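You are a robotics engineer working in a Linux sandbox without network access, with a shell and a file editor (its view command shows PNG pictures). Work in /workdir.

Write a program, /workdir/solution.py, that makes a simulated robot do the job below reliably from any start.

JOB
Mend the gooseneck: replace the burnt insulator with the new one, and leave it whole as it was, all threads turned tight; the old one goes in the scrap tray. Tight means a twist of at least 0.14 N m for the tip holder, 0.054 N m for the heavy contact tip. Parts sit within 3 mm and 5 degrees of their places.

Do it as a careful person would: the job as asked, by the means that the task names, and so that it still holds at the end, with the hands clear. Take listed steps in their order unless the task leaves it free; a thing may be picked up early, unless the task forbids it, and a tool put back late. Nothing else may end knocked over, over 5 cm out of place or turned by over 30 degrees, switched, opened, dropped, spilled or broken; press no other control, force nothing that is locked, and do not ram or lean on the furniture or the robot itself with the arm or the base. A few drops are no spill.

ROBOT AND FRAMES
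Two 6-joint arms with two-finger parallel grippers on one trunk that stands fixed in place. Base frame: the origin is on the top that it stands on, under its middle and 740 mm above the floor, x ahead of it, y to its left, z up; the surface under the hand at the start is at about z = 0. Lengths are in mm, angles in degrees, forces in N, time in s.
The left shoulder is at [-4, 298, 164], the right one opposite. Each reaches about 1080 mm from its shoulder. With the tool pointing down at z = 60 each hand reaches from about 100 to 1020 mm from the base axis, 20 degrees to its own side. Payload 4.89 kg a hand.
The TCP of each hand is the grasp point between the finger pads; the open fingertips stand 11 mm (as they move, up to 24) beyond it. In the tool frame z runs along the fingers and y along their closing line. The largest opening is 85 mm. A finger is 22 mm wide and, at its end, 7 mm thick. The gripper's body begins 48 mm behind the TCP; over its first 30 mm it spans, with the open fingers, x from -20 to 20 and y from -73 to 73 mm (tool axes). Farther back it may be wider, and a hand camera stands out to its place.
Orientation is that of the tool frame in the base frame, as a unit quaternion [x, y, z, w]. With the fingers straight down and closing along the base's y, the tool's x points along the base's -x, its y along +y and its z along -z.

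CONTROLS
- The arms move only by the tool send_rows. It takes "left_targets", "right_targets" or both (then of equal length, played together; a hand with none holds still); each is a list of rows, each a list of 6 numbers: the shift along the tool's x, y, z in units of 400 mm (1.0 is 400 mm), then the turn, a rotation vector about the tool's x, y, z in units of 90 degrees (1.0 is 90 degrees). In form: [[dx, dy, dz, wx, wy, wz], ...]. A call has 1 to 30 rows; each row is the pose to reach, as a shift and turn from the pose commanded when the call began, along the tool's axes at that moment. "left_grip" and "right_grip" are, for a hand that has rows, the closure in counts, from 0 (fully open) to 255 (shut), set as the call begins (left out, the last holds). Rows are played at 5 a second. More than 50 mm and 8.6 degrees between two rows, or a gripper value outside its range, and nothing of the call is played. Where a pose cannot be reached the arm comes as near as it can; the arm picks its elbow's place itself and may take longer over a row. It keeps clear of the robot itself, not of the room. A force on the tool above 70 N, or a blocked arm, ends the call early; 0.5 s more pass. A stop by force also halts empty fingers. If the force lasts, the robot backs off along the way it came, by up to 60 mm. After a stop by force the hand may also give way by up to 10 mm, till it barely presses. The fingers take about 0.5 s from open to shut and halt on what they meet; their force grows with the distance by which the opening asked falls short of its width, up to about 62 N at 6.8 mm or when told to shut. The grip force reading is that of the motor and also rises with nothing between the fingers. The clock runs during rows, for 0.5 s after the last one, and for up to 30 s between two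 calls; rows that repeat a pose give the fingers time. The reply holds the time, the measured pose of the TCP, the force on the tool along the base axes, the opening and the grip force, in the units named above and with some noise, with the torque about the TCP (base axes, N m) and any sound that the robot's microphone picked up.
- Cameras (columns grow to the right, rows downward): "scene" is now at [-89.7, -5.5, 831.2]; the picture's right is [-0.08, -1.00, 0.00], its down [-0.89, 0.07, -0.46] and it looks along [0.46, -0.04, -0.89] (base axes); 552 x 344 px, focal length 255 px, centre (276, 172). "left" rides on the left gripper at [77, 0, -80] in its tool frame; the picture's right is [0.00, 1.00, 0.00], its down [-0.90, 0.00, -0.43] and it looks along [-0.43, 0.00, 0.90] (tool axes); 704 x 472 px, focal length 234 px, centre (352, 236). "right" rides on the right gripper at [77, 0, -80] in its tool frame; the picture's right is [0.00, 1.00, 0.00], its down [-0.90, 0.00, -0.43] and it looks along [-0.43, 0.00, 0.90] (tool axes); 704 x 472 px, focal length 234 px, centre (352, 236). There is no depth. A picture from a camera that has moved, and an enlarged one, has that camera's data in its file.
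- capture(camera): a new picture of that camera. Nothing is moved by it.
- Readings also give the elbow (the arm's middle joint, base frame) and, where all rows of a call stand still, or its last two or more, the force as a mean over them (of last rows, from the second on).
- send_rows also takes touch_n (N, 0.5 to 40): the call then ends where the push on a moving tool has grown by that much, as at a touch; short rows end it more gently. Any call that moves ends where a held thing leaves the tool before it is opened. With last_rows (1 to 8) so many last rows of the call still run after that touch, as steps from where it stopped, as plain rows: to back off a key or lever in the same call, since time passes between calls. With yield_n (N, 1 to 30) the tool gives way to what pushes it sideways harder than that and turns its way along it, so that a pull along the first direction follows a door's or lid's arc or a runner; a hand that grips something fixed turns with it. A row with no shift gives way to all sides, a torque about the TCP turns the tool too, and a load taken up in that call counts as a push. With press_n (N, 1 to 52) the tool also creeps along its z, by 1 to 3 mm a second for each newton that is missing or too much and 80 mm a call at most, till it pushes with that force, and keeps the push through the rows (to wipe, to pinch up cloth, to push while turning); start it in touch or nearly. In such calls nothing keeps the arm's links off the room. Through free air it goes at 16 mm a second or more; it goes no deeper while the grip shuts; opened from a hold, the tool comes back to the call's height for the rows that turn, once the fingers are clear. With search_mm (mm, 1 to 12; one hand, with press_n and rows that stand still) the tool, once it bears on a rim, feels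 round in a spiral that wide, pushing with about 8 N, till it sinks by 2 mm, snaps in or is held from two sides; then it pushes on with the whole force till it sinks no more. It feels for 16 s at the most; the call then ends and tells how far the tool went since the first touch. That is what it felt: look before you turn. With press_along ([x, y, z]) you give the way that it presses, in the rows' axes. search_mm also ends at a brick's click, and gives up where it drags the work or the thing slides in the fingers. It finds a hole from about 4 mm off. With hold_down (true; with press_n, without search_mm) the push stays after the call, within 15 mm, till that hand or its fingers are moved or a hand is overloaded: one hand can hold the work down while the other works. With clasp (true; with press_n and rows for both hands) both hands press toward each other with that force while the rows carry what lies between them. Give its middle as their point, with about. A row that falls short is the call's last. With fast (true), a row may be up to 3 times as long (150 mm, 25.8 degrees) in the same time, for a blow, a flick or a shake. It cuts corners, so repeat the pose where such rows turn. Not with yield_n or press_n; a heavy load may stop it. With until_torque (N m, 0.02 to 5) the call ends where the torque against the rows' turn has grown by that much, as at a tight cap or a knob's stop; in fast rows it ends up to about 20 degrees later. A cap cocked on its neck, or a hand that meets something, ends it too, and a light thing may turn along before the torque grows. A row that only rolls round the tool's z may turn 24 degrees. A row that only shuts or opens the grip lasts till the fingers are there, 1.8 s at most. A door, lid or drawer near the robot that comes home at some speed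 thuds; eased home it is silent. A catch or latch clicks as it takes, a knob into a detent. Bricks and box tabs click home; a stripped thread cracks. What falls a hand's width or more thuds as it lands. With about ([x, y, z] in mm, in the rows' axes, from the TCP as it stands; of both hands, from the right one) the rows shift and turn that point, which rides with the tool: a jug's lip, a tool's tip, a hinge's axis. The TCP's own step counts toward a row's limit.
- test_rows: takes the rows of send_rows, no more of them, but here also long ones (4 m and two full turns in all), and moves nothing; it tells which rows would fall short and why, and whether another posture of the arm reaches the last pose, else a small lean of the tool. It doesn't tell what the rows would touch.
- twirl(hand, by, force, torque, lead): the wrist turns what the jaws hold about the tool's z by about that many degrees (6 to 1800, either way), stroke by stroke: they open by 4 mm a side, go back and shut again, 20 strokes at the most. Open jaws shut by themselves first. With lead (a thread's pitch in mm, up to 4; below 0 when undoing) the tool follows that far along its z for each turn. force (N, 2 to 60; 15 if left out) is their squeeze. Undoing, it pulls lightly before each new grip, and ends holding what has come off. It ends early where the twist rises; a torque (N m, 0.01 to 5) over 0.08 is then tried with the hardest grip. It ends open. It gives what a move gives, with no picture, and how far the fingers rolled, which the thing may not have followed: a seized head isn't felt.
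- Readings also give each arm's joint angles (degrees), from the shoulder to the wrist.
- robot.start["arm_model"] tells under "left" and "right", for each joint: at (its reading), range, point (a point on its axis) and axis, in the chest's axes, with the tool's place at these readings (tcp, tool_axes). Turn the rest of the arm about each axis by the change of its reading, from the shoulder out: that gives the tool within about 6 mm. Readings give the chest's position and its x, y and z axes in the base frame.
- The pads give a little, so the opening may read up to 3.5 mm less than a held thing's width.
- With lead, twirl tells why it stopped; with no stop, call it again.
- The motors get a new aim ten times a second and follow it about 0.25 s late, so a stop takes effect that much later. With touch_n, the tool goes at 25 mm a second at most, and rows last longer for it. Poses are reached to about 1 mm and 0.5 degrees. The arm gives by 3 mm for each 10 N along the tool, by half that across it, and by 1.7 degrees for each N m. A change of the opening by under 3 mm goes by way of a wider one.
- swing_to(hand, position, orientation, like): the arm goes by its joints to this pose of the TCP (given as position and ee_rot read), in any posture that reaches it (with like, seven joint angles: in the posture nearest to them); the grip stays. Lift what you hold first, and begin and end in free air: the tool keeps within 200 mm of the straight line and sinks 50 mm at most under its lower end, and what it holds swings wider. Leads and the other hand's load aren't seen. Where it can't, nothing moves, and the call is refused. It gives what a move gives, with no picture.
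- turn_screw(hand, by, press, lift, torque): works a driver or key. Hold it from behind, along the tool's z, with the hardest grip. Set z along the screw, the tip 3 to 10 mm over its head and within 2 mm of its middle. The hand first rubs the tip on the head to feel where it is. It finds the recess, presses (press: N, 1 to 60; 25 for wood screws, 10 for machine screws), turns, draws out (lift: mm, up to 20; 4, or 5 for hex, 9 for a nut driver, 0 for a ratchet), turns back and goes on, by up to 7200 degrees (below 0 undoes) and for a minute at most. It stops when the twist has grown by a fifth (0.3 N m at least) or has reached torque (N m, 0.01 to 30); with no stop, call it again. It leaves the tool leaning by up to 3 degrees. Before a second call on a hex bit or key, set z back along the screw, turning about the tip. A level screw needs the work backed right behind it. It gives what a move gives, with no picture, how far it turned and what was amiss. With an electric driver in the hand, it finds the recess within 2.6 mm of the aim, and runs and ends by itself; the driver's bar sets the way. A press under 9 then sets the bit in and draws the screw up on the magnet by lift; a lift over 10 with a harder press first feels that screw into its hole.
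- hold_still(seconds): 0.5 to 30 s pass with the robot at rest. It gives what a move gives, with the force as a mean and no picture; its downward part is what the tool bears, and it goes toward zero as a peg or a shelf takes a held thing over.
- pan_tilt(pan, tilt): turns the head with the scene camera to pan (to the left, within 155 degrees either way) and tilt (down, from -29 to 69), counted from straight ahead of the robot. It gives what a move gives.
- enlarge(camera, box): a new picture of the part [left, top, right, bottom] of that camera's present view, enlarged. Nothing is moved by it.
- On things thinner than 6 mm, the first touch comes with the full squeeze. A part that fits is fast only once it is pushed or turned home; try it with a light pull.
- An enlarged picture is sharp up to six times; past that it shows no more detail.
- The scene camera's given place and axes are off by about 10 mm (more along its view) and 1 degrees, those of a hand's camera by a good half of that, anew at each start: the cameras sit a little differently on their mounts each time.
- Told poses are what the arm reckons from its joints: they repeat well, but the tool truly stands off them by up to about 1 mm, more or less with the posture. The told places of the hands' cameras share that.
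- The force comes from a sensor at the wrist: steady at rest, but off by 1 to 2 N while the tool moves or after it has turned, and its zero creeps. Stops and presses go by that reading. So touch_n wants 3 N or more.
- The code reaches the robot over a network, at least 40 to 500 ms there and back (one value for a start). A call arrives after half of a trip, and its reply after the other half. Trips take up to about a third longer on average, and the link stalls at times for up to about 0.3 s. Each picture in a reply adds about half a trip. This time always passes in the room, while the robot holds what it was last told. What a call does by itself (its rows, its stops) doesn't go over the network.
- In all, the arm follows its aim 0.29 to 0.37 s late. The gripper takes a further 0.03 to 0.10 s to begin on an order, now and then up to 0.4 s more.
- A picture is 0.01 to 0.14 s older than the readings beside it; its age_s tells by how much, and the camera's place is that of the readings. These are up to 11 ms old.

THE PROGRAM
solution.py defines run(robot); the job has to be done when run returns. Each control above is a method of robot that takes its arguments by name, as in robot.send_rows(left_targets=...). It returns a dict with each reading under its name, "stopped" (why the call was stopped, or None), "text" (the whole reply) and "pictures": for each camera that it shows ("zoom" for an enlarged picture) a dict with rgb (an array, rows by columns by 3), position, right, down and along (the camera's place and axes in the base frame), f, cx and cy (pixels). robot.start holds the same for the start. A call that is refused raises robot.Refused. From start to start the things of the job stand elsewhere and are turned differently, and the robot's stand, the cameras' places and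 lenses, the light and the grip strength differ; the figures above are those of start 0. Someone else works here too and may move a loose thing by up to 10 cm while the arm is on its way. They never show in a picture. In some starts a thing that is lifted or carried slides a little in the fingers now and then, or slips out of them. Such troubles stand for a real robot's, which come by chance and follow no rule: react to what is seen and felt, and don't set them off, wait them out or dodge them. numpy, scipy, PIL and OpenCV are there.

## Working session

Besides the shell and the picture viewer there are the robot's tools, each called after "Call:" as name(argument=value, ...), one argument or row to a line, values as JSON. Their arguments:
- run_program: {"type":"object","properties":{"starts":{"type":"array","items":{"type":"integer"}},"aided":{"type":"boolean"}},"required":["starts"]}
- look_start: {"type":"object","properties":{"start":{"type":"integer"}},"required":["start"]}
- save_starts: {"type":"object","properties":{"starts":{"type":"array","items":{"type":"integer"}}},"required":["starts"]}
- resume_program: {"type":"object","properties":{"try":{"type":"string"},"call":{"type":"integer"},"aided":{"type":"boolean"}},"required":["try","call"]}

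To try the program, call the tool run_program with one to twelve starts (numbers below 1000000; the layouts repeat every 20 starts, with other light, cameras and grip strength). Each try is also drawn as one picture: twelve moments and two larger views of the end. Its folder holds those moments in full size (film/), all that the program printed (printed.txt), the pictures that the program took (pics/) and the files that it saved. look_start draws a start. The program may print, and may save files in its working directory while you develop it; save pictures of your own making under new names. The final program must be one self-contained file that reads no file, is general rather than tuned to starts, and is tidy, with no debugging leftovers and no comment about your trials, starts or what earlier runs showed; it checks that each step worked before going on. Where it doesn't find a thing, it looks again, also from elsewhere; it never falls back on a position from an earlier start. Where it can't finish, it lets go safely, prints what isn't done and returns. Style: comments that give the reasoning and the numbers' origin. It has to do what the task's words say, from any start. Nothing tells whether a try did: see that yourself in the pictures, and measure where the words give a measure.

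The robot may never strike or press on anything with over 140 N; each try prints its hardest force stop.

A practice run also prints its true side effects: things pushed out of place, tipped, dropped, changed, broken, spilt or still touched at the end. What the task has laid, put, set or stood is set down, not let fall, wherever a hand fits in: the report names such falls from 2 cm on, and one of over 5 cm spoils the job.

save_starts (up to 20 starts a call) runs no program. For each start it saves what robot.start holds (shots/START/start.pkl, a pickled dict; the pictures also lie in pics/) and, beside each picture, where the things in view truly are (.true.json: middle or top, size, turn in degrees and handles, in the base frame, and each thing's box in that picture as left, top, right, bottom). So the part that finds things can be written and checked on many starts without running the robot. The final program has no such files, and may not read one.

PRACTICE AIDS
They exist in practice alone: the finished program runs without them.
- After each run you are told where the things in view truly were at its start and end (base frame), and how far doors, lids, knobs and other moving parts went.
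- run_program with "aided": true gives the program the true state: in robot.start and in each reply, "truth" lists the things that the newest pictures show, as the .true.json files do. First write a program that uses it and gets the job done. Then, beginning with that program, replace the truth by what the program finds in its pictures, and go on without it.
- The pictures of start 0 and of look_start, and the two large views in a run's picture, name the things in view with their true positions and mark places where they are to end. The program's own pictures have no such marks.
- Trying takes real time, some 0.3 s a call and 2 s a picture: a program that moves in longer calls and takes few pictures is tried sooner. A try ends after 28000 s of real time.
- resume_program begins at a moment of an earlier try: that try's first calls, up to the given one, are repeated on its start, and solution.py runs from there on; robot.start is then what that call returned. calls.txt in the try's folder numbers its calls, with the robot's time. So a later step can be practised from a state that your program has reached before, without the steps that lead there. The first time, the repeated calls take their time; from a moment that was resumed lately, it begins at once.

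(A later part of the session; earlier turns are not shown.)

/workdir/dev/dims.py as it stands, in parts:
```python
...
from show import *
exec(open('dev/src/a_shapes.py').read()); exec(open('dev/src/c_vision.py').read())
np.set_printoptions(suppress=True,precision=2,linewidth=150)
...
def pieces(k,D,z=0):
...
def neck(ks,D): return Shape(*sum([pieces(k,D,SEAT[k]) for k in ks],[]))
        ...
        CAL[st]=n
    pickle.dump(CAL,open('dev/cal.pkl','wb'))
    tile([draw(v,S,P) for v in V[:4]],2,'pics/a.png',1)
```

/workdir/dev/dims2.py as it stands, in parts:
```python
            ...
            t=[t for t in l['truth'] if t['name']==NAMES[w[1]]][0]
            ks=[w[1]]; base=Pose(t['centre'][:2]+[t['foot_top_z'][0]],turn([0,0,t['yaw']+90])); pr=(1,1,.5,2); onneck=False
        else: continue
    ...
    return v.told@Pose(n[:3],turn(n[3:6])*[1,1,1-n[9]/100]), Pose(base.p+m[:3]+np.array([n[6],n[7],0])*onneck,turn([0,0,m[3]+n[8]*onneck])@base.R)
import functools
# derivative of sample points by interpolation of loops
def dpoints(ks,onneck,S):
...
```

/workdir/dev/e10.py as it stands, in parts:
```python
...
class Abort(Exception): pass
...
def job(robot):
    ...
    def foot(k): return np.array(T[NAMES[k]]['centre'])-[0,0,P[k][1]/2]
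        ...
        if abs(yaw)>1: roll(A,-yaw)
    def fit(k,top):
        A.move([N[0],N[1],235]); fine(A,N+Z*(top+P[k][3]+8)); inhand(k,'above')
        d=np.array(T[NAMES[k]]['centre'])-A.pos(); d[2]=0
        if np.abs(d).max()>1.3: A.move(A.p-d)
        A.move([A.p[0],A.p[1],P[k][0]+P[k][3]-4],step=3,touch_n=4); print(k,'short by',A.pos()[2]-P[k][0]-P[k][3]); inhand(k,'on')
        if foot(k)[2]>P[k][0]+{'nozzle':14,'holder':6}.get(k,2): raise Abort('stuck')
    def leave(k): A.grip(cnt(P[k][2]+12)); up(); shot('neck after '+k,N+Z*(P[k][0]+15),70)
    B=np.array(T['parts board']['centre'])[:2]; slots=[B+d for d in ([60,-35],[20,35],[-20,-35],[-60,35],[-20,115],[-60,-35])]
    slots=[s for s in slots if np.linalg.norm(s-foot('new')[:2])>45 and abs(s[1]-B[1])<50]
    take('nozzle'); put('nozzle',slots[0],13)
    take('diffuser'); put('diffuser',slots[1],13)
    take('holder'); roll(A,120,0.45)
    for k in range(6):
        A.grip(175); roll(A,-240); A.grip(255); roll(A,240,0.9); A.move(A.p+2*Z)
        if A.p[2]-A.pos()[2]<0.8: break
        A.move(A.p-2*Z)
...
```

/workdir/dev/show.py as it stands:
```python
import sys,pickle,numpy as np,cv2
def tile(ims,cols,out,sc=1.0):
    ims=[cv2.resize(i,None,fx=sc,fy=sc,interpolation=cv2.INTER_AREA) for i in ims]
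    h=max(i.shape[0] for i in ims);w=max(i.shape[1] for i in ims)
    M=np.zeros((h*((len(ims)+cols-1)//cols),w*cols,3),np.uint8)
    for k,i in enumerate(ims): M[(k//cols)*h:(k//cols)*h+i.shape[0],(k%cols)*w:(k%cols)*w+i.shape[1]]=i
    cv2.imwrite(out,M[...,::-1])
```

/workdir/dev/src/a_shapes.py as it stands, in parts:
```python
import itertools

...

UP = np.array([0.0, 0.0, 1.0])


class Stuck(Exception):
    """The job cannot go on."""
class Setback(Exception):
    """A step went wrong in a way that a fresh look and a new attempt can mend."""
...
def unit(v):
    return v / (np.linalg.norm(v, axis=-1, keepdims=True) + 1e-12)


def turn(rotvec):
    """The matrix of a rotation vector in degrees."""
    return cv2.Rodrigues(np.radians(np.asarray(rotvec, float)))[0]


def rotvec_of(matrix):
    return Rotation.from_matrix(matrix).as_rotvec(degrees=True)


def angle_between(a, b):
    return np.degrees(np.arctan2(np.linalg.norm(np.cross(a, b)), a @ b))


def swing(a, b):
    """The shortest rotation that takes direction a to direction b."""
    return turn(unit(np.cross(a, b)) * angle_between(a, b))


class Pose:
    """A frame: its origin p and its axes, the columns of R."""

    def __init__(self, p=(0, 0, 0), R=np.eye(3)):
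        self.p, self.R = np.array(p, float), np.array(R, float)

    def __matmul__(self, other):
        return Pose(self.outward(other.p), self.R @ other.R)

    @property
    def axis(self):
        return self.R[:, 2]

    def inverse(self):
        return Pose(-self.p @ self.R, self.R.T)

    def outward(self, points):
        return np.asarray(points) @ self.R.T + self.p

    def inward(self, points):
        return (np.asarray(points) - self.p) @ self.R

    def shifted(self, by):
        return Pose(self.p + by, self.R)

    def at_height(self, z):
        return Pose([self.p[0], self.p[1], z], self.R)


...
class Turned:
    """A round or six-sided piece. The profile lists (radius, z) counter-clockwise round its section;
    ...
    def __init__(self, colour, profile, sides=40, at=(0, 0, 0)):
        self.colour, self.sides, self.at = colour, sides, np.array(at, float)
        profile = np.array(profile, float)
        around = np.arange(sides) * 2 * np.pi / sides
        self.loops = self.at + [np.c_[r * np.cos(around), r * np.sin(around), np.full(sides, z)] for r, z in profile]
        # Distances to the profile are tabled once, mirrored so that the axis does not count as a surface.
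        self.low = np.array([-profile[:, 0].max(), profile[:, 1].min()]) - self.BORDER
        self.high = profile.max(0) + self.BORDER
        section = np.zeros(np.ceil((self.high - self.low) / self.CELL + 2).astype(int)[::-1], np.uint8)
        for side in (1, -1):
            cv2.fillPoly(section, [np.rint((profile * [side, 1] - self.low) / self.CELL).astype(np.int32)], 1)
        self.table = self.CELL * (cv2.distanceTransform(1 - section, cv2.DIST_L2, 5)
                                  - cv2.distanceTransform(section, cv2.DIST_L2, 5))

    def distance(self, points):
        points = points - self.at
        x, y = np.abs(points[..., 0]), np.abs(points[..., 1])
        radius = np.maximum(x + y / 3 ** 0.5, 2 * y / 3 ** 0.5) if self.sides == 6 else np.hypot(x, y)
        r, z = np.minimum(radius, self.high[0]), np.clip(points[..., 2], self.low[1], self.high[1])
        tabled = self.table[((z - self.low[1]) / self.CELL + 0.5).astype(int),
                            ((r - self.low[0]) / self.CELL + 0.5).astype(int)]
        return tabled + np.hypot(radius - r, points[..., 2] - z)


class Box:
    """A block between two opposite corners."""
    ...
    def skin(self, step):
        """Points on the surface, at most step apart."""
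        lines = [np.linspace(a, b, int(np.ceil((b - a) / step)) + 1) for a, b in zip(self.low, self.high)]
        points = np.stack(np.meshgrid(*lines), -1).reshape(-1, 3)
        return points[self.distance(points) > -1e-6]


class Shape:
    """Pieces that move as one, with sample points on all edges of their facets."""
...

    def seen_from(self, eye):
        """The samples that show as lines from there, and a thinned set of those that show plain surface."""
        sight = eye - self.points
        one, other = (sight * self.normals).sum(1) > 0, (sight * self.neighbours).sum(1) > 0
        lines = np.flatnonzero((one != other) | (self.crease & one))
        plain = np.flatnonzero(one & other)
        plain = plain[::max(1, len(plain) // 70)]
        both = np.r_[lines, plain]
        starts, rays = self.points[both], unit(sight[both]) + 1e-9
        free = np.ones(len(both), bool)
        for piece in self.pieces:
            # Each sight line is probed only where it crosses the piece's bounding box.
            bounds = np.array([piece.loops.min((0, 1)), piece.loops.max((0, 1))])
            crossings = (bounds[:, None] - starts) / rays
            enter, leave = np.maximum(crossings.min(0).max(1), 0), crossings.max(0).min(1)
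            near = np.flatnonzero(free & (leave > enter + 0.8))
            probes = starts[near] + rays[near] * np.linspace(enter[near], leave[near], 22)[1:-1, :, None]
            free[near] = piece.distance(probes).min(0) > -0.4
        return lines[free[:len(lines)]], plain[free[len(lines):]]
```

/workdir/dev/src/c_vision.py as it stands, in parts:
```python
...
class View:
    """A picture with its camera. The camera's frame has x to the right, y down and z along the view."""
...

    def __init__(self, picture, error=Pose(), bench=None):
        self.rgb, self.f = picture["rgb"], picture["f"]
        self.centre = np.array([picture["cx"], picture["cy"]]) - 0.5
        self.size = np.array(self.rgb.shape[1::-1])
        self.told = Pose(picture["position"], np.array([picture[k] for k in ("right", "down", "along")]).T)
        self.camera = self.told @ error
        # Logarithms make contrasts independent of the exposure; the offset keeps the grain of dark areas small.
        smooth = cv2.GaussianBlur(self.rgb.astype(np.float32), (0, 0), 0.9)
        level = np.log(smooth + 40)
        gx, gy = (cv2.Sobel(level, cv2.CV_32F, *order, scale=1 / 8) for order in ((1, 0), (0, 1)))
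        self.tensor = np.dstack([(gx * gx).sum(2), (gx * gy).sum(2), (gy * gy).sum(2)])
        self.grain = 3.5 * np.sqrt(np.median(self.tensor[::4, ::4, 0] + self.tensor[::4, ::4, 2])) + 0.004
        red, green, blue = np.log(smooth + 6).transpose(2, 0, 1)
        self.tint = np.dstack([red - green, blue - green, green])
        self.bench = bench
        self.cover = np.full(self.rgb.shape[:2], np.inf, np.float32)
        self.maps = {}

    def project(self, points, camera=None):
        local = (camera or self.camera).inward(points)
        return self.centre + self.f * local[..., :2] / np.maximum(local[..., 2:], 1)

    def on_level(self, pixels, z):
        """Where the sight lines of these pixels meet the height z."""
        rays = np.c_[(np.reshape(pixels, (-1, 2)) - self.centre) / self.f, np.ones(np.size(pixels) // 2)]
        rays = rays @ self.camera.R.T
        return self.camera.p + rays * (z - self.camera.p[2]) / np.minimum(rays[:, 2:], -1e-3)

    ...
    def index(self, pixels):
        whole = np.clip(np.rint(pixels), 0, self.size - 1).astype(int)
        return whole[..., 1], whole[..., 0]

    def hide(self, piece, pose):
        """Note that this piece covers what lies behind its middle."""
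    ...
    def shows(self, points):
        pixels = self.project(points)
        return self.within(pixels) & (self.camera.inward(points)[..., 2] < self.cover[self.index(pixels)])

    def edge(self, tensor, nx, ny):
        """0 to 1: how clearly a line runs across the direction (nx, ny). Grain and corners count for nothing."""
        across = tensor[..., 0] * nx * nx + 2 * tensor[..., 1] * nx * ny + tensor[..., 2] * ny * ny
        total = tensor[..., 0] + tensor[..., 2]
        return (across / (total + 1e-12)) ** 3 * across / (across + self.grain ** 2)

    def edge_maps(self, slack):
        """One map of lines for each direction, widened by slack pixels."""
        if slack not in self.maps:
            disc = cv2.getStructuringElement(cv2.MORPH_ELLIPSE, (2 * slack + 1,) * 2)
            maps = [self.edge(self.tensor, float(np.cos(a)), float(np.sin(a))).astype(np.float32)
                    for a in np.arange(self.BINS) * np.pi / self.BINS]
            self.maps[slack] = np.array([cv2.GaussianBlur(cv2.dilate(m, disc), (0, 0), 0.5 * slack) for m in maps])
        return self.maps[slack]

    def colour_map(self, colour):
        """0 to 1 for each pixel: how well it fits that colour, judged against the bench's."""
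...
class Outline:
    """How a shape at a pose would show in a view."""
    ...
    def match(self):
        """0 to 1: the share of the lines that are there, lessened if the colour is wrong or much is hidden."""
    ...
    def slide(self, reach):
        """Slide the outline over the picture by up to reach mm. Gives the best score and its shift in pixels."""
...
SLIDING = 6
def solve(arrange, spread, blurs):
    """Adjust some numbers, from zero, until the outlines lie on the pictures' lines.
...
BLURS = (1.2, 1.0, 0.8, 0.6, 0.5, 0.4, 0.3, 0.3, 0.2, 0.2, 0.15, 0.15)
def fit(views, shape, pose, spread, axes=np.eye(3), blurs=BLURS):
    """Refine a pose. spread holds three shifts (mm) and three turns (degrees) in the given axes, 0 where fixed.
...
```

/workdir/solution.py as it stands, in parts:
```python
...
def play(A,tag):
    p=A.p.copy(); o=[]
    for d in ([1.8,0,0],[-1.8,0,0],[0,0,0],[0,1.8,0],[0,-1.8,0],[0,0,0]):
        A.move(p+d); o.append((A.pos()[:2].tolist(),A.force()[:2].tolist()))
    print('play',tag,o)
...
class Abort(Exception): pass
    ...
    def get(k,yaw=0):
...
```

View /workdir/pics/a.png

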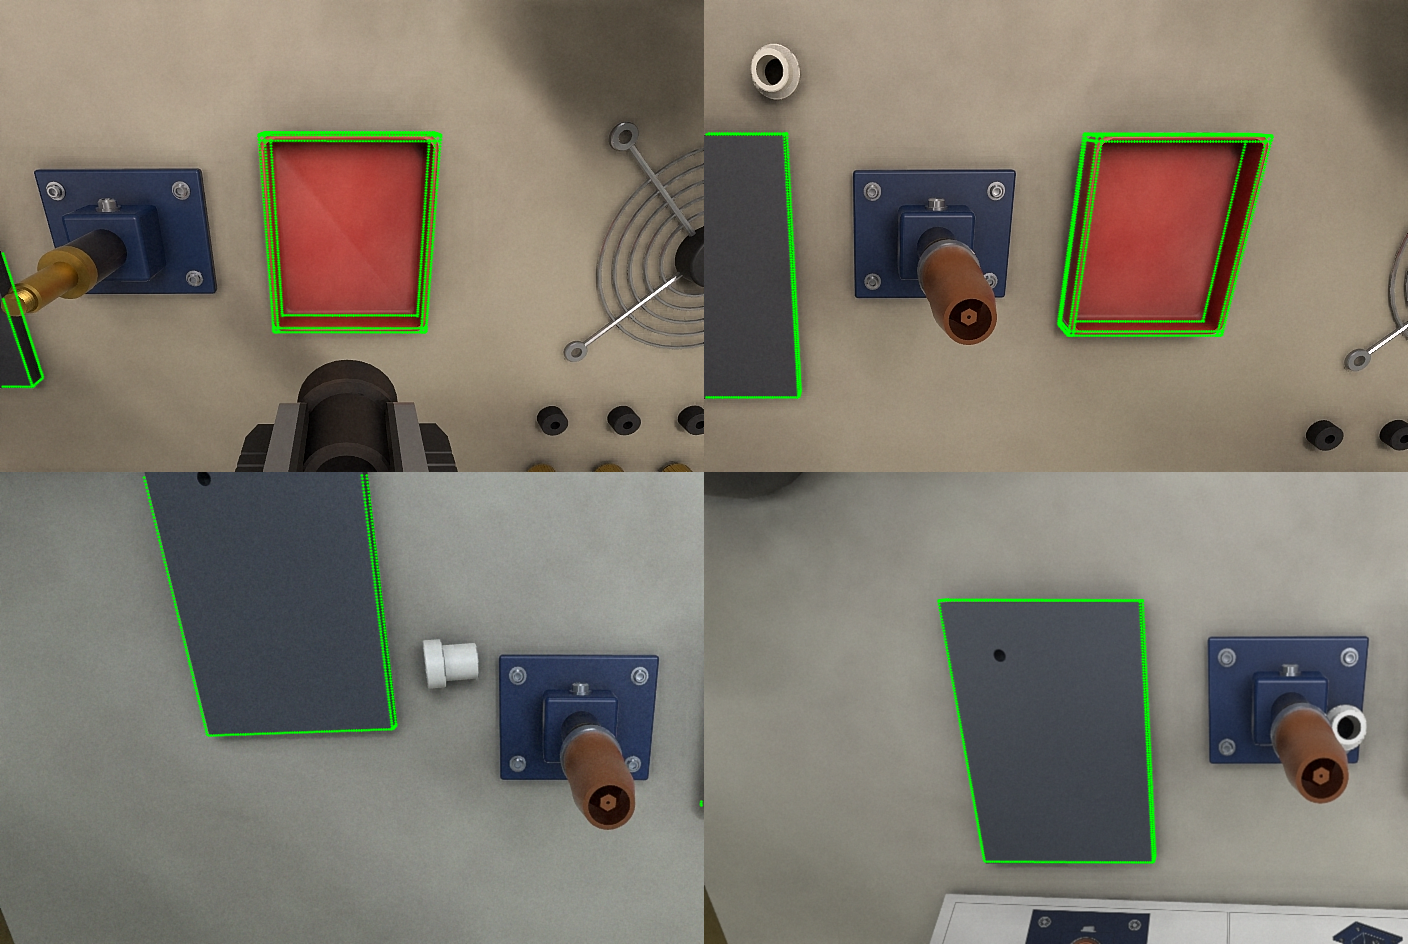

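```bash
cd /workdir; cat > dev/src/b_models.py <<'E'
# ---------------------------------------------------------------- the gooseneck and its surroundings
# All sizes are the things' own, in mm, measured in close pictures to about 0.2 mm.

# Ranges of log(red / green), log(blue / green) and log(green), each less the bench's value, which takes
# out the camera's exposure and colour cast. They span a material's lit and shaded sides.
COLOURS = {
    "blue": ((-9, 9), (-9, 9), (-9, 9)),
}


def sleeve(colour, bore, *steps):
    """A tube made of (radius, top) steps, each with a 0.7 mm chamfer on its upper edge."""
    profile, z = [(bore, 0)], 0
    for radius, top in steps:
        profile += [(radius, z), (radius, top - 0.7), (radius - 0.7, top)]
        z = top
    return Turned(colour, profile + [(bore, z)])


def rod(colour, *outline, sides=40):
    return Turned(colour, [(0, outline[0][1]), *outline, (0, outline[-1][1])], sides)


class Part:
    """A loose part. Its frame has the origin in the middle of its foot and z along its axis.

    seat: the height of its foot on the neck.   width: the jaws' opening on it.
    bite: how far over the foot the fingertips end when they come along the axis.
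    waist: the same when they come from the side, where the pads' 22 mm have to miss a wider foot.
    lying: the height of its foot's middle and the tilt of its axis when it lies on its side."""

    def __init__(self, name, pieces, seat, width, bite, waist, lying, reversible=False):
        self.name, self.shape, self.seat, self.width = name, Shape(*pieces), seat, width
        self.bite, self.waist, self.lying, self.reversible = bite, waist, lying, reversible
        self.six_sided = pieces[0].sides == 6
        self.girth = 2 * np.hypot(*self.shape.points[:, :2].T).max()
        self.top = seat + self.shape.height


NEW, BURNT = (Part(name, [sleeve(colour, 7.35, (14.0, 10.8), (10.5, 31.6))], 85.1, 20.8, 14.0, 22.5, (13.9, 100))
              for name, colour in (("new insulator", "white"), ("burnt insulator", "burnt")))
RING = Part("seat ring", [sleeve("steel", 10.85, (15.6, 9.6))], 96.2, 30.9, 1.5, 10.5, (15.5, 90), reversible=True)
# The contact tip stays in its holder: the diffuser's 13.9 mm bore passes over the tip's 13.1 mm corners.
HOLDER = Part("tip holder", [rod("brass", (10.3, 0), (10.3, 13.9), sides=6),
                             rod("brass", (6.6, 13.9), (6.6, 33.2), (6.0, 33.8)),
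                             rod("copper", (6.55, 33.8), (6.55, 50.9), (3.6, 58.0), sides=6)],
              116.7, 17.6, 2.5, 25.5, (10.1, 95))
DIFFUSER = Part("gas diffuser", [sleeve("pink", 6.95, (10.1, 18.6))], 130.9, 20.0, 2.5, 10.5, (10.0, 90),
                reversible=True)
NOZZLE = Part("nozzle", [Turned("copper", [(11.3, 0), (14, 0), (14, 36), (13.2, 54), (10.6, 72.1), (8.45, 72.1),
                                           (11.3, 46)])], 106.0, 28.0, 20.5, 28.0, (14.0, 90))
TIP_WIDTH, TIP_BITE = 11.3, 36.0

# The stand, in a frame on the bench under the neck's axis.
PLATE = Box("blue", (-39.4, -49.6, 0), (39.4, 49.6, 7.8))
BLOCK = Box("blue", (-18.7, -21.3, 7.8), (18.7, 21.3, 40.7))
SCREWS = [rod("steel", (5.5, 7.8), (5.5, 9.4), (4.1, 9.4), (4.1, 13.0), sides=20).moved((x, y, 0))
          for x in (-28.1, 28.1) for y in (-38.1, 38.1)]
STUD_TOP = 125.6
POST = [rod("dark", (12.1, 40.7), (12.1, 78)),
        rod("brass", (12.6, 78), (12.6, 85), (7.05, 85), (7.05, 116), (6.05, 117), (4.9, 117), (4.9, 124.7),
            (4.0, STUD_TOP))]
FOOT = Shape(PLATE, BLOCK, *SCREWS)
BOARD = Shape(Box("dark", (-85, -60, 0), (85, 60, 13)), step=4)
TRAY = Shape(Box("red", (-60, -50, 0), (60, 50, 4)),
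             *(Box("red", (x * side, y * side, 4), (60 * side, 50 * side, 25))
               for x, y in ((-60, 47), (57, -50)) for side in (1, -1)), step=4)


@functools.lru_cache(maxsize=None)
def gooseneck(*parts):
    """The stand with these parts on their seats."""
    fitted = [piece.moved(part.seat * UP) for part in parts for piece in part.shape.pieces]
    return Shape(*FOOT.pieces, *POST, *fitted)


# ---------------------------------------------------------------- the gripper

# The camera's place on the tool, as the robot's data give it; how it truly sits is measured at each start.
CAMERA_MOUNT = Pose([77, 0, -79.4], np.array([[0, 1, 0], [-0.90283, 0, -0.43], [-0.43, 0, 0.90283]]).T)


def fingertip(opening):
    """How far the fingertips stand beyond the TCP: they swing on 57.5 mm links, from 11 mm when open to 24 mm."""
    return np.sqrt(57.5 ** 2 - (opening / 2 - 5.7) ** 2) - 33


def fingers(opening, grown=0.0):
    """Pad, back and knuckle of both fingers in the tool's frame."""
    tip, half = fingertip(opening) + grown, opening / 2
    return [Box("dark", (-wide - grown, side * (half + inner), tip - far),
                (wide + grown, side * (half + outer + grown), tip - near))
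            for side in (1, -1)
            for wide, inner, outer, near, far in ((11, 0, 7.5, 0, 38), (8, 7, 14, 4, 38), (14, 2, 32, 38, 60))]


# Links, body and camera. The first two are as in the robot's data, with 3 mm to spare.
PALM = [Box("dark", (-20, -73, -78), (20, 73, -45)), rod("dark", (38, -242), (38, -76), sides=24),
        Box("dark", (55, -22, -102), (99, 22, -58))]


E
python - <<'E'
s=open('/workdir/dev/src/a_shapes.py').read()
s=s.replace('import itertools','import functools\nimport itertools')
s=s.replace('''        profile = np.array(profile, float)
''','''        self.profile = profile = np.array(profile, float)
''')
s=s.replace('''    def distance(self, points):
        points = points - self.at
''','''    def moved(self, by):
        return Turned(self.colour, self.profile, self.sides, self.at + by)

    def distance(self, points):
        points = points - self.at
''')
open('/workdir/dev/src/a_shapes.py','w').write(s)
E
cat > dev/off.py <<'E'
import sys,glob,time,pickle; sys.path.insert(0,'dev')
from show import *
for f in sorted(glob.glob('dev/src/*.py')): exec(compile(open(f).read(),f,'exec'))
np.set_printoptions(suppress=True,precision=2,linewidth=170)
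TN={'long nozzle':NOZZLE,'gas diffuser':DIFFUSER,'tip holder':HOLDER,'nozzle seat ring':RING,'burnt insulator':BURNT,'new insulator':NEW}
KN=dict(nozzle=NOZZLE,diffuser=DIFFUSER,holder=HOLDER,ring=RING,burnt=BURNT,new=NEW)
def draw(v,shape,pose,im=None,col=(0,255,0)):
    im=v.rgb.copy() if im is None else im
    o=Outline(v,shape,pose)
    for p,s in zip(o.pixels,v.shows(o.points)):
        if s: cv2.circle(im,(int(round(p[0]*8)),int(round(p[1]*8))),6,col,-1,cv2.LINE_AA,3)
    return im
def load(st,run='012'):
    L=pickle.load(open(f'runs/{run}_start{st}/log.pkl','rb'))
    for l in L:
        p=l['pic']; R=np.array([p[k] for k in('right','down','along')]).T@CAMERA_MOUNT.R.T
        l['tool']=Pose(l['p'],R); p['position']=l['tool'].outward(CAMERA_MOUNT.p)
    return L
def neckpos(L):
    return np.array([t for t in L[0]['truth'] if t['name']=='long nozzle'][0]['centre'])*[1,1,0]
E
cat > dev/t2.py <<'E'
exec(open('dev/off.py').read())
import collections
CAL=pickle.load(open('dev/cal.pkl','rb'))
OVER=dict(nozzle=44,diffuser=26.5,holder=26.5,ring=25.5,burnt=38,new=38)
order=[BURNT,RING,HOLDER,DIFFUSER,NOZZLE]
C=collections.defaultdict(list)
def add(v,S,P,where):
    o=Outline(v,S,P); seen=v.shows(o.surface); t=(v.tint-v.bench)[v.index(v.project(o.surface))]
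    for i,pc in enumerate(S.pieces): C[pc.colour,where]+=list(t[seen&(o.owners==i)])
def flat(v,P,key):
    P=np.array(P,float); C[key,'flat']+=list((v.tint-v.bench)[v.index(v.project(P))][v.shows(P)])
for st in CAL:
  L=load(st); n=CAL[st]; N=neckpos(L)+[n[6],n[7],0]
  bench=np.median(View(L[2]['pic']).tint.reshape(-1,3),0); print(st,bench,[np.median(View(L[j]['pic']).tint.reshape(-1,3),0)-bench for j in (0,1,3)])
  for l in L:
    v=View(l['pic'],Pose(n[:3],turn(n[3:6])),bench); w=l['tag'].split()
    for b in fingers(l['w'],1): v.hide(b,l['tool'])
    if w[0] in('survey','cal'):
        for pc in NOZZLE.shape.pieces: v.hide(pc,Pose(N+106*UP))
        flat(v,N+[[-30,0,8],[0,-40,8],[-15,-35,8],[-30,20,8]],'blue'); flat(v,N+[[0,140,4],[20,120,4],[-20,160,4]],'red')
        t=[t for t in L[0]['truth'] if t['name']=='parts board'][0]; flat(v,np.array(t['centre'])+[[50,0,6],[-50,20,6],[60,-30,6]],'dark')
        flat(v,N+[[-100,100,0],[100,100,0],[110,-20,0],[0,-260,0],[-110,0,0]],'bench')
    if w[:2]==['neck','before']: add(v,gooseneck(*order[:order.index(KN[w[2]])+1]),Pose(N),'neck')
    if w[0]=='hand' and w[2] in('lifted','low','above') and w[1:]!=['holder','above']: add(v,KN[w[1]].shape,Pose(l['p']-UP*OVER[w[1]]),'hand')
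    if w[0] in('find','hover'):
        for t in l['truth']:
            if t['name'] in TN and t['centre'][2]<70 and t['tilt']==0: add(v,TN[t['name']].shape,Pose(t['centre'][:2]+[t['foot_top_z'][0]],turn([0,0,t['yaw']+90])),'loose')
for k in sorted(C):
    if len(C[k])>5: print(k,len(C[k]),*np.percentile(C[k],[5,20,50,80,95],axis=0).T)
E
python dev/t2.py
```

```text
1 [ 0.03 -0.1   4.84] [array([-0.01,  0.  , -0.3 ], dtype=float32), array([-0.  , -0.  , -0.03], dtype=float32), array([-0.  ,  0.01,  0.07], dtype=float32)]
2 [ 0.02 -0.06  5.12] [array([-0.01,  0.  , -0.58], dtype=float32), array([-0.  , -0.  , -0.18], dtype=float32), array([-0.01,  0.  , -0.13], dtype=float32)]
3 [ 0.09 -0.17  5.25] [array([-0.  ,  0.  , -0.52], dtype=float32), array([-0.  , -0.01, -0.19], dtype=float32), array([-0.  ,  0.  , -0.12], dtype=float32)]
4 [ 0.08 -0.13  4.89] [array([-0. ,  0. , -0.5], dtype=float32), array([ 0. , -0. , -0.1], dtype=float32), array([-0.  ,  0.  , -0.13], dtype=float32)]
5 [ 0.08 -0.12  4.94] [array([ 0.  , -0.  , -0.61], dtype=float32), array([-0.  , -0.  , -0.12], dtype=float32), array([-0.  ,  0.01, -0.03], dtype=float32)]
12 [-0.01 -0.04  4.99] [array([-0.01,  0.  , -0.32], dtype=float32), array([-0. , -0. , -0.1], dtype=float32), array([-0.  ,  0.  , -0.13], dtype=float32)]
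14 [ 0.09 -0.14  4.94] [array([-0.  ,  0.  , -0.25], dtype=float32), array([-0.  , -0.  , -0.05], dtype=float32), array([-0.  ,  0.01,  0.01], dtype=float32)]
17 [ 0.   -0.06  4.94] [array([-0.01,  0.01, -0.47], dtype=float32), array([-0.01, -0.  , -0.22], dtype=float32), array([-0.01,  0.01, -0.13], dtype=float32)]
('bench', 'flat') 195 [-0.01 -0.   -0.    0.01  0.01] [-0.02 -0.02 -0.01  0.01  0.02] [-0.13 -0.04  0.04  0.11  0.18]
('blue', 'flat') 177 [-0.26 -0.22 -0.18 -0.13 -0.06] [0.18 0.33 0.39 0.44 0.47] [-1.03 -0.95 -0.82 -0.67 -0.22]
('blue', 'neck') 32 [-0.26 -0.25 -0.21 -0.09 -0.04] [0.11 0.18 0.43 0.47 0.49] [-1.14 -0.98 -0.8  -0.39 -0.14]
('brass', 'hand') 531 [0.07 0.16 0.2  0.25 0.42] [-0.97 -0.76 -0.64 -0.34 -0.08] [-2.59 -2.31 -1.37 -0.72 -0.44]
('brass', 'loose') 765 [0.06 0.13 0.19 0.25 0.3 ] [-0.98 -0.79 -0.6  -0.33 -0.09] [-1.53 -1.35 -1.09 -0.8  -0.56]
('brass', 'neck') 106 [0.09 0.14 0.18 0.26 0.44] [-0.76 -0.68 -0.57 -0.31 -0.16] [-1.16 -0.83 -0.6  -0.43 -0.29]
('burnt', 'hand') 250 [-0.02  0.03  0.06  0.13  0.24] [-0.02  0.01  0.05  0.07  0.13] [-2.82 -2.19 -1.68 -1.3  -1.03]
('burnt', 'loose') 806 [0.02 0.08 0.21 0.51 0.69] [-0.04  0.01  0.03  0.06  0.1 ] [-2.76 -2.19 -1.58 -1.12 -0.95]
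('burnt', 'neck') 125 [-0.03  0.04  0.07  0.09  0.11] [-0.13 -0.01  0.03  0.05  0.11] [-1.78 -1.41 -1.18 -0.98 -0.74]
('copper', 'hand') 780 [0.15 0.38 0.45 0.49 0.87] [-0.46 -0.41 -0.33 -0.1   0.06] [-2.96 -2.4  -1.36 -0.84 -0.66]
('copper', 'loose') 929 [0.04 0.2  0.4  0.46 0.49] [-0.43 -0.37 -0.25 -0.06  0.09] [-2.64 -1.68 -1.26 -0.85 -0.56]
('copper', 'neck') 95 [0.08 0.28 0.44 0.49 0.91] [-0.41 -0.36 -0.3  -0.11 -0.02] [-2.19 -1.04 -0.74 -0.56 -0.31]
('dark', 'flat') 120 [-0.1  -0.08 -0.07 -0.06 -0.05] [0.14 0.15 0.16 0.17 0.18] [-1.   -0.91 -0.78 -0.68 -0.56]
('dark', 'neck') 147 [-0.19 -0.14 -0.09 -0.06  0.01] [0.17 0.26 0.31 0.37 0.43] [-1.47 -1.36 -1.24 -1.1  -0.98]
('pink', 'hand') 987 [0.13 0.18 0.21 0.26 0.3 ] [-0.01  0.02  0.04  0.06  0.08] [-1.75 -1.34 -0.94 -0.47 -0.15]
('pink', 'loose') 1404 [0.09 0.15 0.2  0.26 0.33] [0.01 0.04 0.06 0.08 0.11] [-1.39 -1.07 -0.7  -0.3   0.02]
('pink', 'neck') 36 [0.13 0.15 0.18 0.2  0.27] [-0.21  0.01  0.03  0.04  0.06] [-0.81 -0.49 -0.23 -0.03  0.08]
('red', 'flat') 120 [0.64 0.71 0.79 0.85 0.89] [0.03 0.04 0.04 0.05 0.06] [-0.84 -0.74 -0.65 -0.55 -0.46]
('steel', 'hand') 660 [-0.09 -0.07 -0.05 -0.01  0.17] [0.01 0.04 0.09 0.12 0.15] [-1.53 -0.85 -0.53 -0.33 -0.18]
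('steel', 'loose') 1149 [-0.09 -0.08 -0.06 -0.06 -0.05] [0.11 0.12 0.14 0.17 0.19] [-1.29 -1.04 -0.67 -0.27 -0.03]
('steel', 'neck') 236 [-0.11 -0.08 -0.06 -0.03 -0.  ] [0.04 0.09 0.13 0.17 0.25] [-0.97 -0.64 -0.39 -0.2   0.01]
('white', 'hand') 126 [-0.03 -0.02 -0.01  0.    0.02] [-0.01  0.01  0.03  0.04  0.05] [-1.16 -0.86 -0.4   0.05  0.17]
('white', 'loose') 564 [-0.07 -0.03 -0.01  0.    0.02] [-0.03  0.01  0.03  0.05  0.12] [-0.95 -0.55 -0.08  0.2   0.31]
```

```bash
cd /workdir; ls runs/012_start14 runs/012_start14/pics | head -20; du -sh runs/012_start14/pics; df -h . | tail -1; head -c 600 runs/012_start14/calls.txt; cat dev/e9.py; grep -h -i "short" runs/011_start0/printed.txt | head -5
```

```text
runs/012_start14:
calls.txt
film
film.png
log.pkl
pics
printed.txt
solution.py

runs/012_start14/pics:
000_left.json
000_left.png
000_right.json
000_right.png
000_scene.json
000_scene.png
005_right.json
005_right.png
006_zoom.json
006_zoom.png
34M	runs/012_start14/pics
/dev/vda        252G  2.0G   80G   3% /
1 2.3 s send_rows
2 3.4 s send_rows
3 5.5 s send_rows
4 5.8 s capture
5 6.1 s enlarge
6 6.5 s enlarge
7 8.6 s send_rows
8 10.3 s send_rows
9 10.6 s enlarge
10 10.9 s enlarge
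11 13.0 s send_rows
12 13.2 s enlarge
13 13.6 s enlarge
14 15.7 s send_rows
15 15.9 s enlarge
16 16.3 s enlarge
17 18.5 s send_rows
18 19.8 s send_rows
19 20.1 s enlarge
20 21.7 s send_rows
21 22.9 s send_rows
22 24.0 s send_rows
23 26.0 s send_rows
24 28.4 s send_rows
25 30.3 s send_rows
26 31.4 s send_rows
27 31.7 s enlarge
28 34.1 s send_rows
29 34.4 s enlarge
30 36.6 s send_rows
31 36.9 s enlarge
32 39.8 s send_rows
33def run(robot):
    L=Arm(robot,'left'); A=Arm(robot,'right')
    N=np.array([299.9,-100,0.]); A.R=yawed(yaw_of(A.R))
    for k in range(12):
        roll(A,-2); A.say('tight')
        if A.mom()[2]>0.3: break
    print(yaws(robot,'right')); y=yaw_of(A.rot())
    A.grip(170); A.move(N+[0,0,177]); A.grip(255); A.say('tip')
    for k in range(8):
        roll(A,-1); A.say('tiptight')
        if A.mom()[2]>0.15: break
    print(yaws(robot,'right'))
    A.grip(150); A.move(N+[0,0,220]); A.move([300.3,-289.8,220],DOWN); fine(A,[300.3,-289.8,39.6]); A.grip(220); A.move(A.p+[0,0,180]); fine(A,N+[0,0,210])
    zoom(robot,'right',N+[0,0,185])
    A.move(A.p+[0,0,-45],step=2,touch_n=4); A.say('diff'); play(A,'diff')
    A.move(A.p+[0,0,-25],step=2,touch_n=4); A.say('diff'); A.grip(130); A.move(A.p+[0,0,80])
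    A.move([360,-250,230]); fine(A,[360,-250,58]); A.grip(255); A.move(A.p+[0,0,180]); fine(A,N+[0,0,230])
    zoom(robot,'right',N+[0,0,215],150)
    A.move(A.p+[0,0,-56],step=2,touch_n=4); A.say('noz'); play(A,'noz')
    A.move(A.p+[0,0,-45],step=2,touch_n=4); A.say('noz')
    for k in range(15):
        A.move(A.p+[0,0,-2]); A.say('push')
        if A.force()[2]>30: break
    A.move(A.pos()); A.grip(100); A.move(A.p+[0,0,80]); look(robot,'right')
```

```bash
cd /workdir; python - <<'E'
s=open('dev/src/b_models.py').read()
s=s.replace('''    "blue": ((-9, 9), (-9, 9), (-9, 9)),
''','''    "blue": ((-0.35, -0.10), (0.28, 0.60), (-1.5, -0.4)),
    "dark": ((-0.13, -0.03), (0.11, 0.22), (-1.5, -0.5)),
    "red": ((0.62, 1.40), (-0.05, 0.12), (-2.2, -0.2)),
    "brass": ((0.10, 0.32), (-1.10, -0.25), (-2.5, 0.0)),
    "copper": ((0.25, 0.65), (-0.50, -0.10), (-2.7, 0.0)),
    "pink": ((0.13, 0.33), (-0.01, 0.11), (-1.6, 0.15)),
    "steel": ((-0.10, 0.00), (0.04, 0.19), (-1.4, 0.2)),
    "white": ((-0.04, 0.03), (0.00, 0.08), (-1.0, 0.45)),
    "burnt": ((0.00, 0.60), (-0.03, 0.11), (-3.0, -0.95)),
''')
s=s.replace("lying: the height of its foot's middle and the tilt of its axis when it lies on its side.","lying: the tilt of its axis when it lies on its side.")
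for a,b in (('(13.9, 100)','100'),('(15.5, 90)','90'),('(10.1, 95)','95'),('(10.0, 90),\n               ','90,'),('(14.0, 90)','90')): s=s.replace(a,b)
s=s.replace('''POST = [rod("dark", (12.1, 40.7), (12.1, 78)),
        rod("brass", (12.6, 78), (12.6, 85), (7.05, 85), (7.05, 116), (6.05, 117), (4.9, 117), (4.9, 124.7),
            (4.0, STUD_TOP))]''','''POST = [rod("blue", (12.1, 40.7), (12.1, 78)), rod("brass", (12.6, 78), (12.6, 85)),
        rod("brass", (7.05, 85), (7.05, 116), (6.05, 117)), rod("brass", (4.9, 117), (4.9, 124.7), (4.0, STUD_TOP))]''')
a=s.index('# Links, body and camera.')
s=s[:a]+'''# The links and body as in the robot's data, the camera round its place, and one joint of the wrist.
WRIST_BEHIND_TCP = 242
PALM = np.vstack([Box("dark", (-20, -73, -78), (20, 73, -48)).skin(7),
                  Shape(rod("dark", (38, -WRIST_BEHIND_TCP), (38, -78), sides=30), step=8).points,
                  Box("dark", (55, -25, -105), (100, 25, -58)).skin(7)])
WRIST_JOINT = Box("dark", (-55, -55, -55), (55, 55, -54)).skin(12)


@functools.lru_cache(maxsize=None)
def finger_points(*openings):
    return np.vstack([box.skin(4) for opening in openings for box in fingers(opening)])


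'''
open('dev/src/b_models.py','w').write(s)

s=open('dev/src/a_shapes.py').read()
s=s.replace('''UP = np.array([0.0, 0.0, 1.0])
''','''UP = np.array([0.0, 0.0, 1.0])
FLIP = np.diag([-1.0, 1.0, -1.0])
''')
s=s.replace('''class Pose:''','''def wrapped(angle, middle=0.0, period=360):
    return (angle - middle + period / 2) % period - period / 2 + middle


def pointing_down(yaw):
    """The tool's axes with the fingers straight down. At yaw 0 the camera is on the robot's side."""
    return turn(yaw * UP) @ FLIP


class Pose:''')
s=s.replace('''    def inverse(self):''','''    @property
    def tilt(self):
        return angle_between(self.axis, UP)

    def inverse(self):''')
s=s.replace('''    def seen_from(self''','''    def resting(self, R, spot):
        """The pose with these axes that has the middle over the spot and the lowest point at its height."""
        middle = R @ self.middle
        return Pose(spot - [middle[0], middle[1], (self.points @ R[2]).min()], R)

    def seen_from(self''')
open('dev/src/a_shapes.py','w').write(s)

s=open('dev/src/c_vision.py').read()
s=s.replace('''    def __init__(self, picture, error=Pose(), bench=None):''','''    def __init__(self, picture, tcp, error, bench):''')
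s=s.replace('''        self.told = Pose(picture["position"], np.array([picture[k] for k in ("right", "down", "along")]).T)
''','''        # The picture's axes have more digits than the tool's; its place is taken from the TCP's reading, so
        # that what is seen and where the hand is sent share one frame.
        self.tool = Pose(tcp, np.array([picture[k] for k in ("right", "down", "along")]).T @ CAMERA_MOUNT.R.T)
        self.told = self.tool @ CAMERA_MOUNT
''')
s=s.replace('''        self.bench = bench
''','''        self.bench = np.median(self.tint[::4, ::4], axis=(0, 1)) if bench is None else bench
''')
s=s.replace('''    def edge_maps(''','''    def lines(self):
        """The pixels on a sharp line. The soft shadows here change by less than 0.02 a pixel."""
        return self.tensor[..., 0] + self.tensor[..., 2] > (self.grain + 0.02) ** 2

    def edge_maps(''')
open('dev/src/c_vision.py','w').write(s)
E
cat > dev/src/d_hand.py <<'E'
# ---------------------------------------------------------------- moving

# At this height of the TCP the foot of a held nozzle is 25 mm over the contact tip.
TRAVEL_Z = 245
# Steps in mm a row. The arm stops 0.3 s late, so that a touch at CREEP adds about 10 N.
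SWIFT, STEADY, CREEP = 45, 5, 2
# Twice the force sensor's error while the tool moves.
TOUCH_N = 4


class Hand:
    """One arm: aim is the pose last commanded, pose the one last measured."""

    def __init__(self, robot, side):
        self.robot, self.side = robot, side
        self.base = np.array(robot.start["arm_model"][side]["point"][0])
        self.read(robot.start)
        self.aim = self.pose

    def read(self, reply, at_rest=False):
        side = self.side
        self.pose = Pose(reply[f"{side}_position"], Rotation.from_quat(reply[f"{side}_ee_rot"]).as_matrix())
        self.opening, self.twist = reply[f"{side}_gripper_width"], reply[f"{side}_moment"][2]
        self.at_rest = at_rest

    def rest(self):
        if not self.at_rest:
            self.read(self.robot.hold_still(seconds=0.5), at_rest=True)

    def mid_yaw(self, tool):
        """The direction of the arm's plane, which passes the wrist at 133 mm. At this yaw the last joint is in
        the middle of its range of 175 degrees either way."""
        x, y, _ = tool.outward(-WRIST_BEHIND_TCP * UP) - self.base
        return np.degrees(np.arctan2(y, x) + np.arcsin(133 / max(np.hypot(x, y), 133)))

    def angles(self, tool):
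        """The tool's lean, as a rotation vector, and its yaw within the wrist's range."""
        lean = swing(-UP, tool.axis)
        return rotvec_of(lean), wrapped(rotvec_of(lean.T @ tool.R @ FLIP)[2], self.mid_yaw(tool))

    def wrist(self, tool):
        """About what the last joint reads at that pose."""
        return self.angles(tool)[1] - self.mid_yaw(tool)

    def points(self, tool, *openings):
        """Points on the gripper and the wrist, lowered by what they are to keep free beneath them."""
        centre = tool.outward(-WRIST_BEHIND_TCP * UP)
        sideways = turn(self.mid_yaw(tool) * UP)[:, 1]
        back = centre - 100 * unit(np.cross(tool.axis, sideways))
        return np.vstack([tool.outward(finger_points(*openings)) - UP, tool.outward(PALM) - 4 * UP,
                          *(WRIST_JOINT + joint for joint in (centre, back, back + 127 * sideways))])

    def route(self, start, goal, step, degrees=8.0):
        (lean, yaw), (last_lean, last_yaw) = self.angles(start), self.angles(goal)
        rotation = np.linalg.norm(last_lean - lean) + abs(last_yaw - yaw)
        count = int(np.ceil(max(np.linalg.norm(goal.p - start.p) / step, rotation / degrees, 1)))
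        return [Pose(start.p + t * (goal.p - start.p),
                     turn(lean + t * (last_lean - lean)) @ pointing_down(yaw + t * (last_yaw - yaw)))
                for t in np.arange(1, count + 1) / count]

    def rows(self, poses):
        steps = [self.aim.inverse() @ pose for pose in poses]
        return {f"{self.side}_targets": [np.r_[step.p / 400, rotvec_of(step.R) / 90].tolist() for step in steps]}

    def send(self, poses, **options):
        """Play the poses. True if a touch or twist that was asked for ended them; any other stop is a setback."""
        for first in range(0, len(poses), 30):
            some = poses[first:first + 30]
            reply = self.robot.send_rows(**self.rows(some), **options)
            self.read(reply)
            stop = reply["stopped"] or next((key for key in reply if "out of reach" in key), None)
            if not stop:
                self.aim = some[-1]
            elif "on the row's line" in stop:
                line = unit(some[-1].p - self.aim.p)
                self.aim = self.aim.shifted(line * (line @ (self.pose.p - self.aim.p)))
                return True
            else:
                self.aim = self.pose
                if "torque grew" in stop:
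                    return True
                raise Setback(stop)
        return False

    def move(self, goal, step=SWIFT, **options):
        return self.send(self.route(self.aim, goal, step), **options)

    def roll(self, degrees, rise=0.0, step=23.0, **options):
        """Turn about the upright tool's axis, counter-clockwise as seen from above."""
        count = int(np.ceil(abs(degrees) / step))
        return self.send([self.aim @ Pose(-rise * t * UP, turn(-degrees * t * UP))
                          for t in np.arange(1, count + 1) / count], **options)

    def jaws(self, opening):
        """Each mm of opening is three counts."""
        self.send([self.aim], **{f"{self.side}_grip": int(np.clip(255 - 3 * opening, 0, 255))})

    def rise(self, z=TRAVEL_Z):
        if self.aim.p[2] < z - 1:
            self.move(self.aim.at_height(z))

    def travel(self, goal, z=TRAVEL_Z):
        """Go up first, then across, to that height over the goal."""
        self.rise(z)
        self.move(goal.at_height(z))

    def approach(self, goal, heights, way=UP):
        """Come down on the goal in stages; True if something is touched. The joints' friction leaves the tool up
        to 0.8 mm off, alike from one stage to the next, so each stage allows for what the last one missed."""
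        miss = np.zeros(3)
        for height in heights:
            if self.move(goal.shifted(height * way + miss), STEADY, touch_n=TOUCH_N):
                return True
            miss = self.aim.p - self.pose.p
        return False

    def reaches(self, goal):
        poses = self.route(self.aim, goal.at_height(TRAVEL_Z), 200, 30) + [goal]
        return not any("fall short" in key for key in self.robot.test_rows(**self.rows(poses)))


E
cat > dev/src/e_bench.py <<'E'
# ---------------------------------------------------------------- what stands where

class Relief:
    """The heights of some pieces on a 1 mm grid. A hand that is clear of them can come and go straight upward."""

    REACH = 600

    def __init__(self, centre, pieces):
        self.corner = centre[:2] - self.REACH
        self.heights = np.zeros((2 * self.REACH,) * 2, np.float32)
        corners = [pose.outward(piece.loops.reshape(-1, 3)) for piece, pose in pieces]
        for points in sorted(corners, key=lambda p: p[:, 2].max()):
            hull = cv2.convexHull(np.rint(points[:, :2] - self.corner).astype(np.int32))
            cv2.fillConvexPoly(self.heights, hull, points[:, 2].max())
        self.widened = {}

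    def at(self, points, margin=0):
        """The highest within margin mm of each point or, for a margin below zero, the lowest."""
        if margin not in self.widened:
            disc = cv2.getStructuringElement(cv2.MORPH_ELLIPSE, (2 * abs(margin) + 1,) * 2)
            self.widened[margin] = (cv2.dilate if margin > 0 else cv2.erode)(self.heights, disc)
        cells = np.clip(np.rint(points[..., :2] - self.corner), 0, 2 * self.REACH - 1).astype(int)
        return self.widened[margin][cells[..., 1], cells[..., 0]]

    def room(self, points):
        """By how many mm, up to 10, the points could be off sideways and still be clear."""
        return next((margin for margin in (10, 6, 4, 3, 2, 1) if (points[:, 2] > self.at(points, margin)).all()), 0)


class Bench:
    """The poses of the stand, the tray, the board and of each part that is not in the hand or lost."""

    def __init__(self):
        self.neck = self.tray = self.board = None
        self.places = {}

    def furniture(self):
        things = (gooseneck(), self.neck), (TRAY, self.tray), (BOARD, self.board)
        return [(shape, pose) for shape, pose in things if pose]

    def others(self, part):
        return [(other.shape, pose) for other, pose in self.places.items() if other is not part]

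    def on_axis(self, pose):
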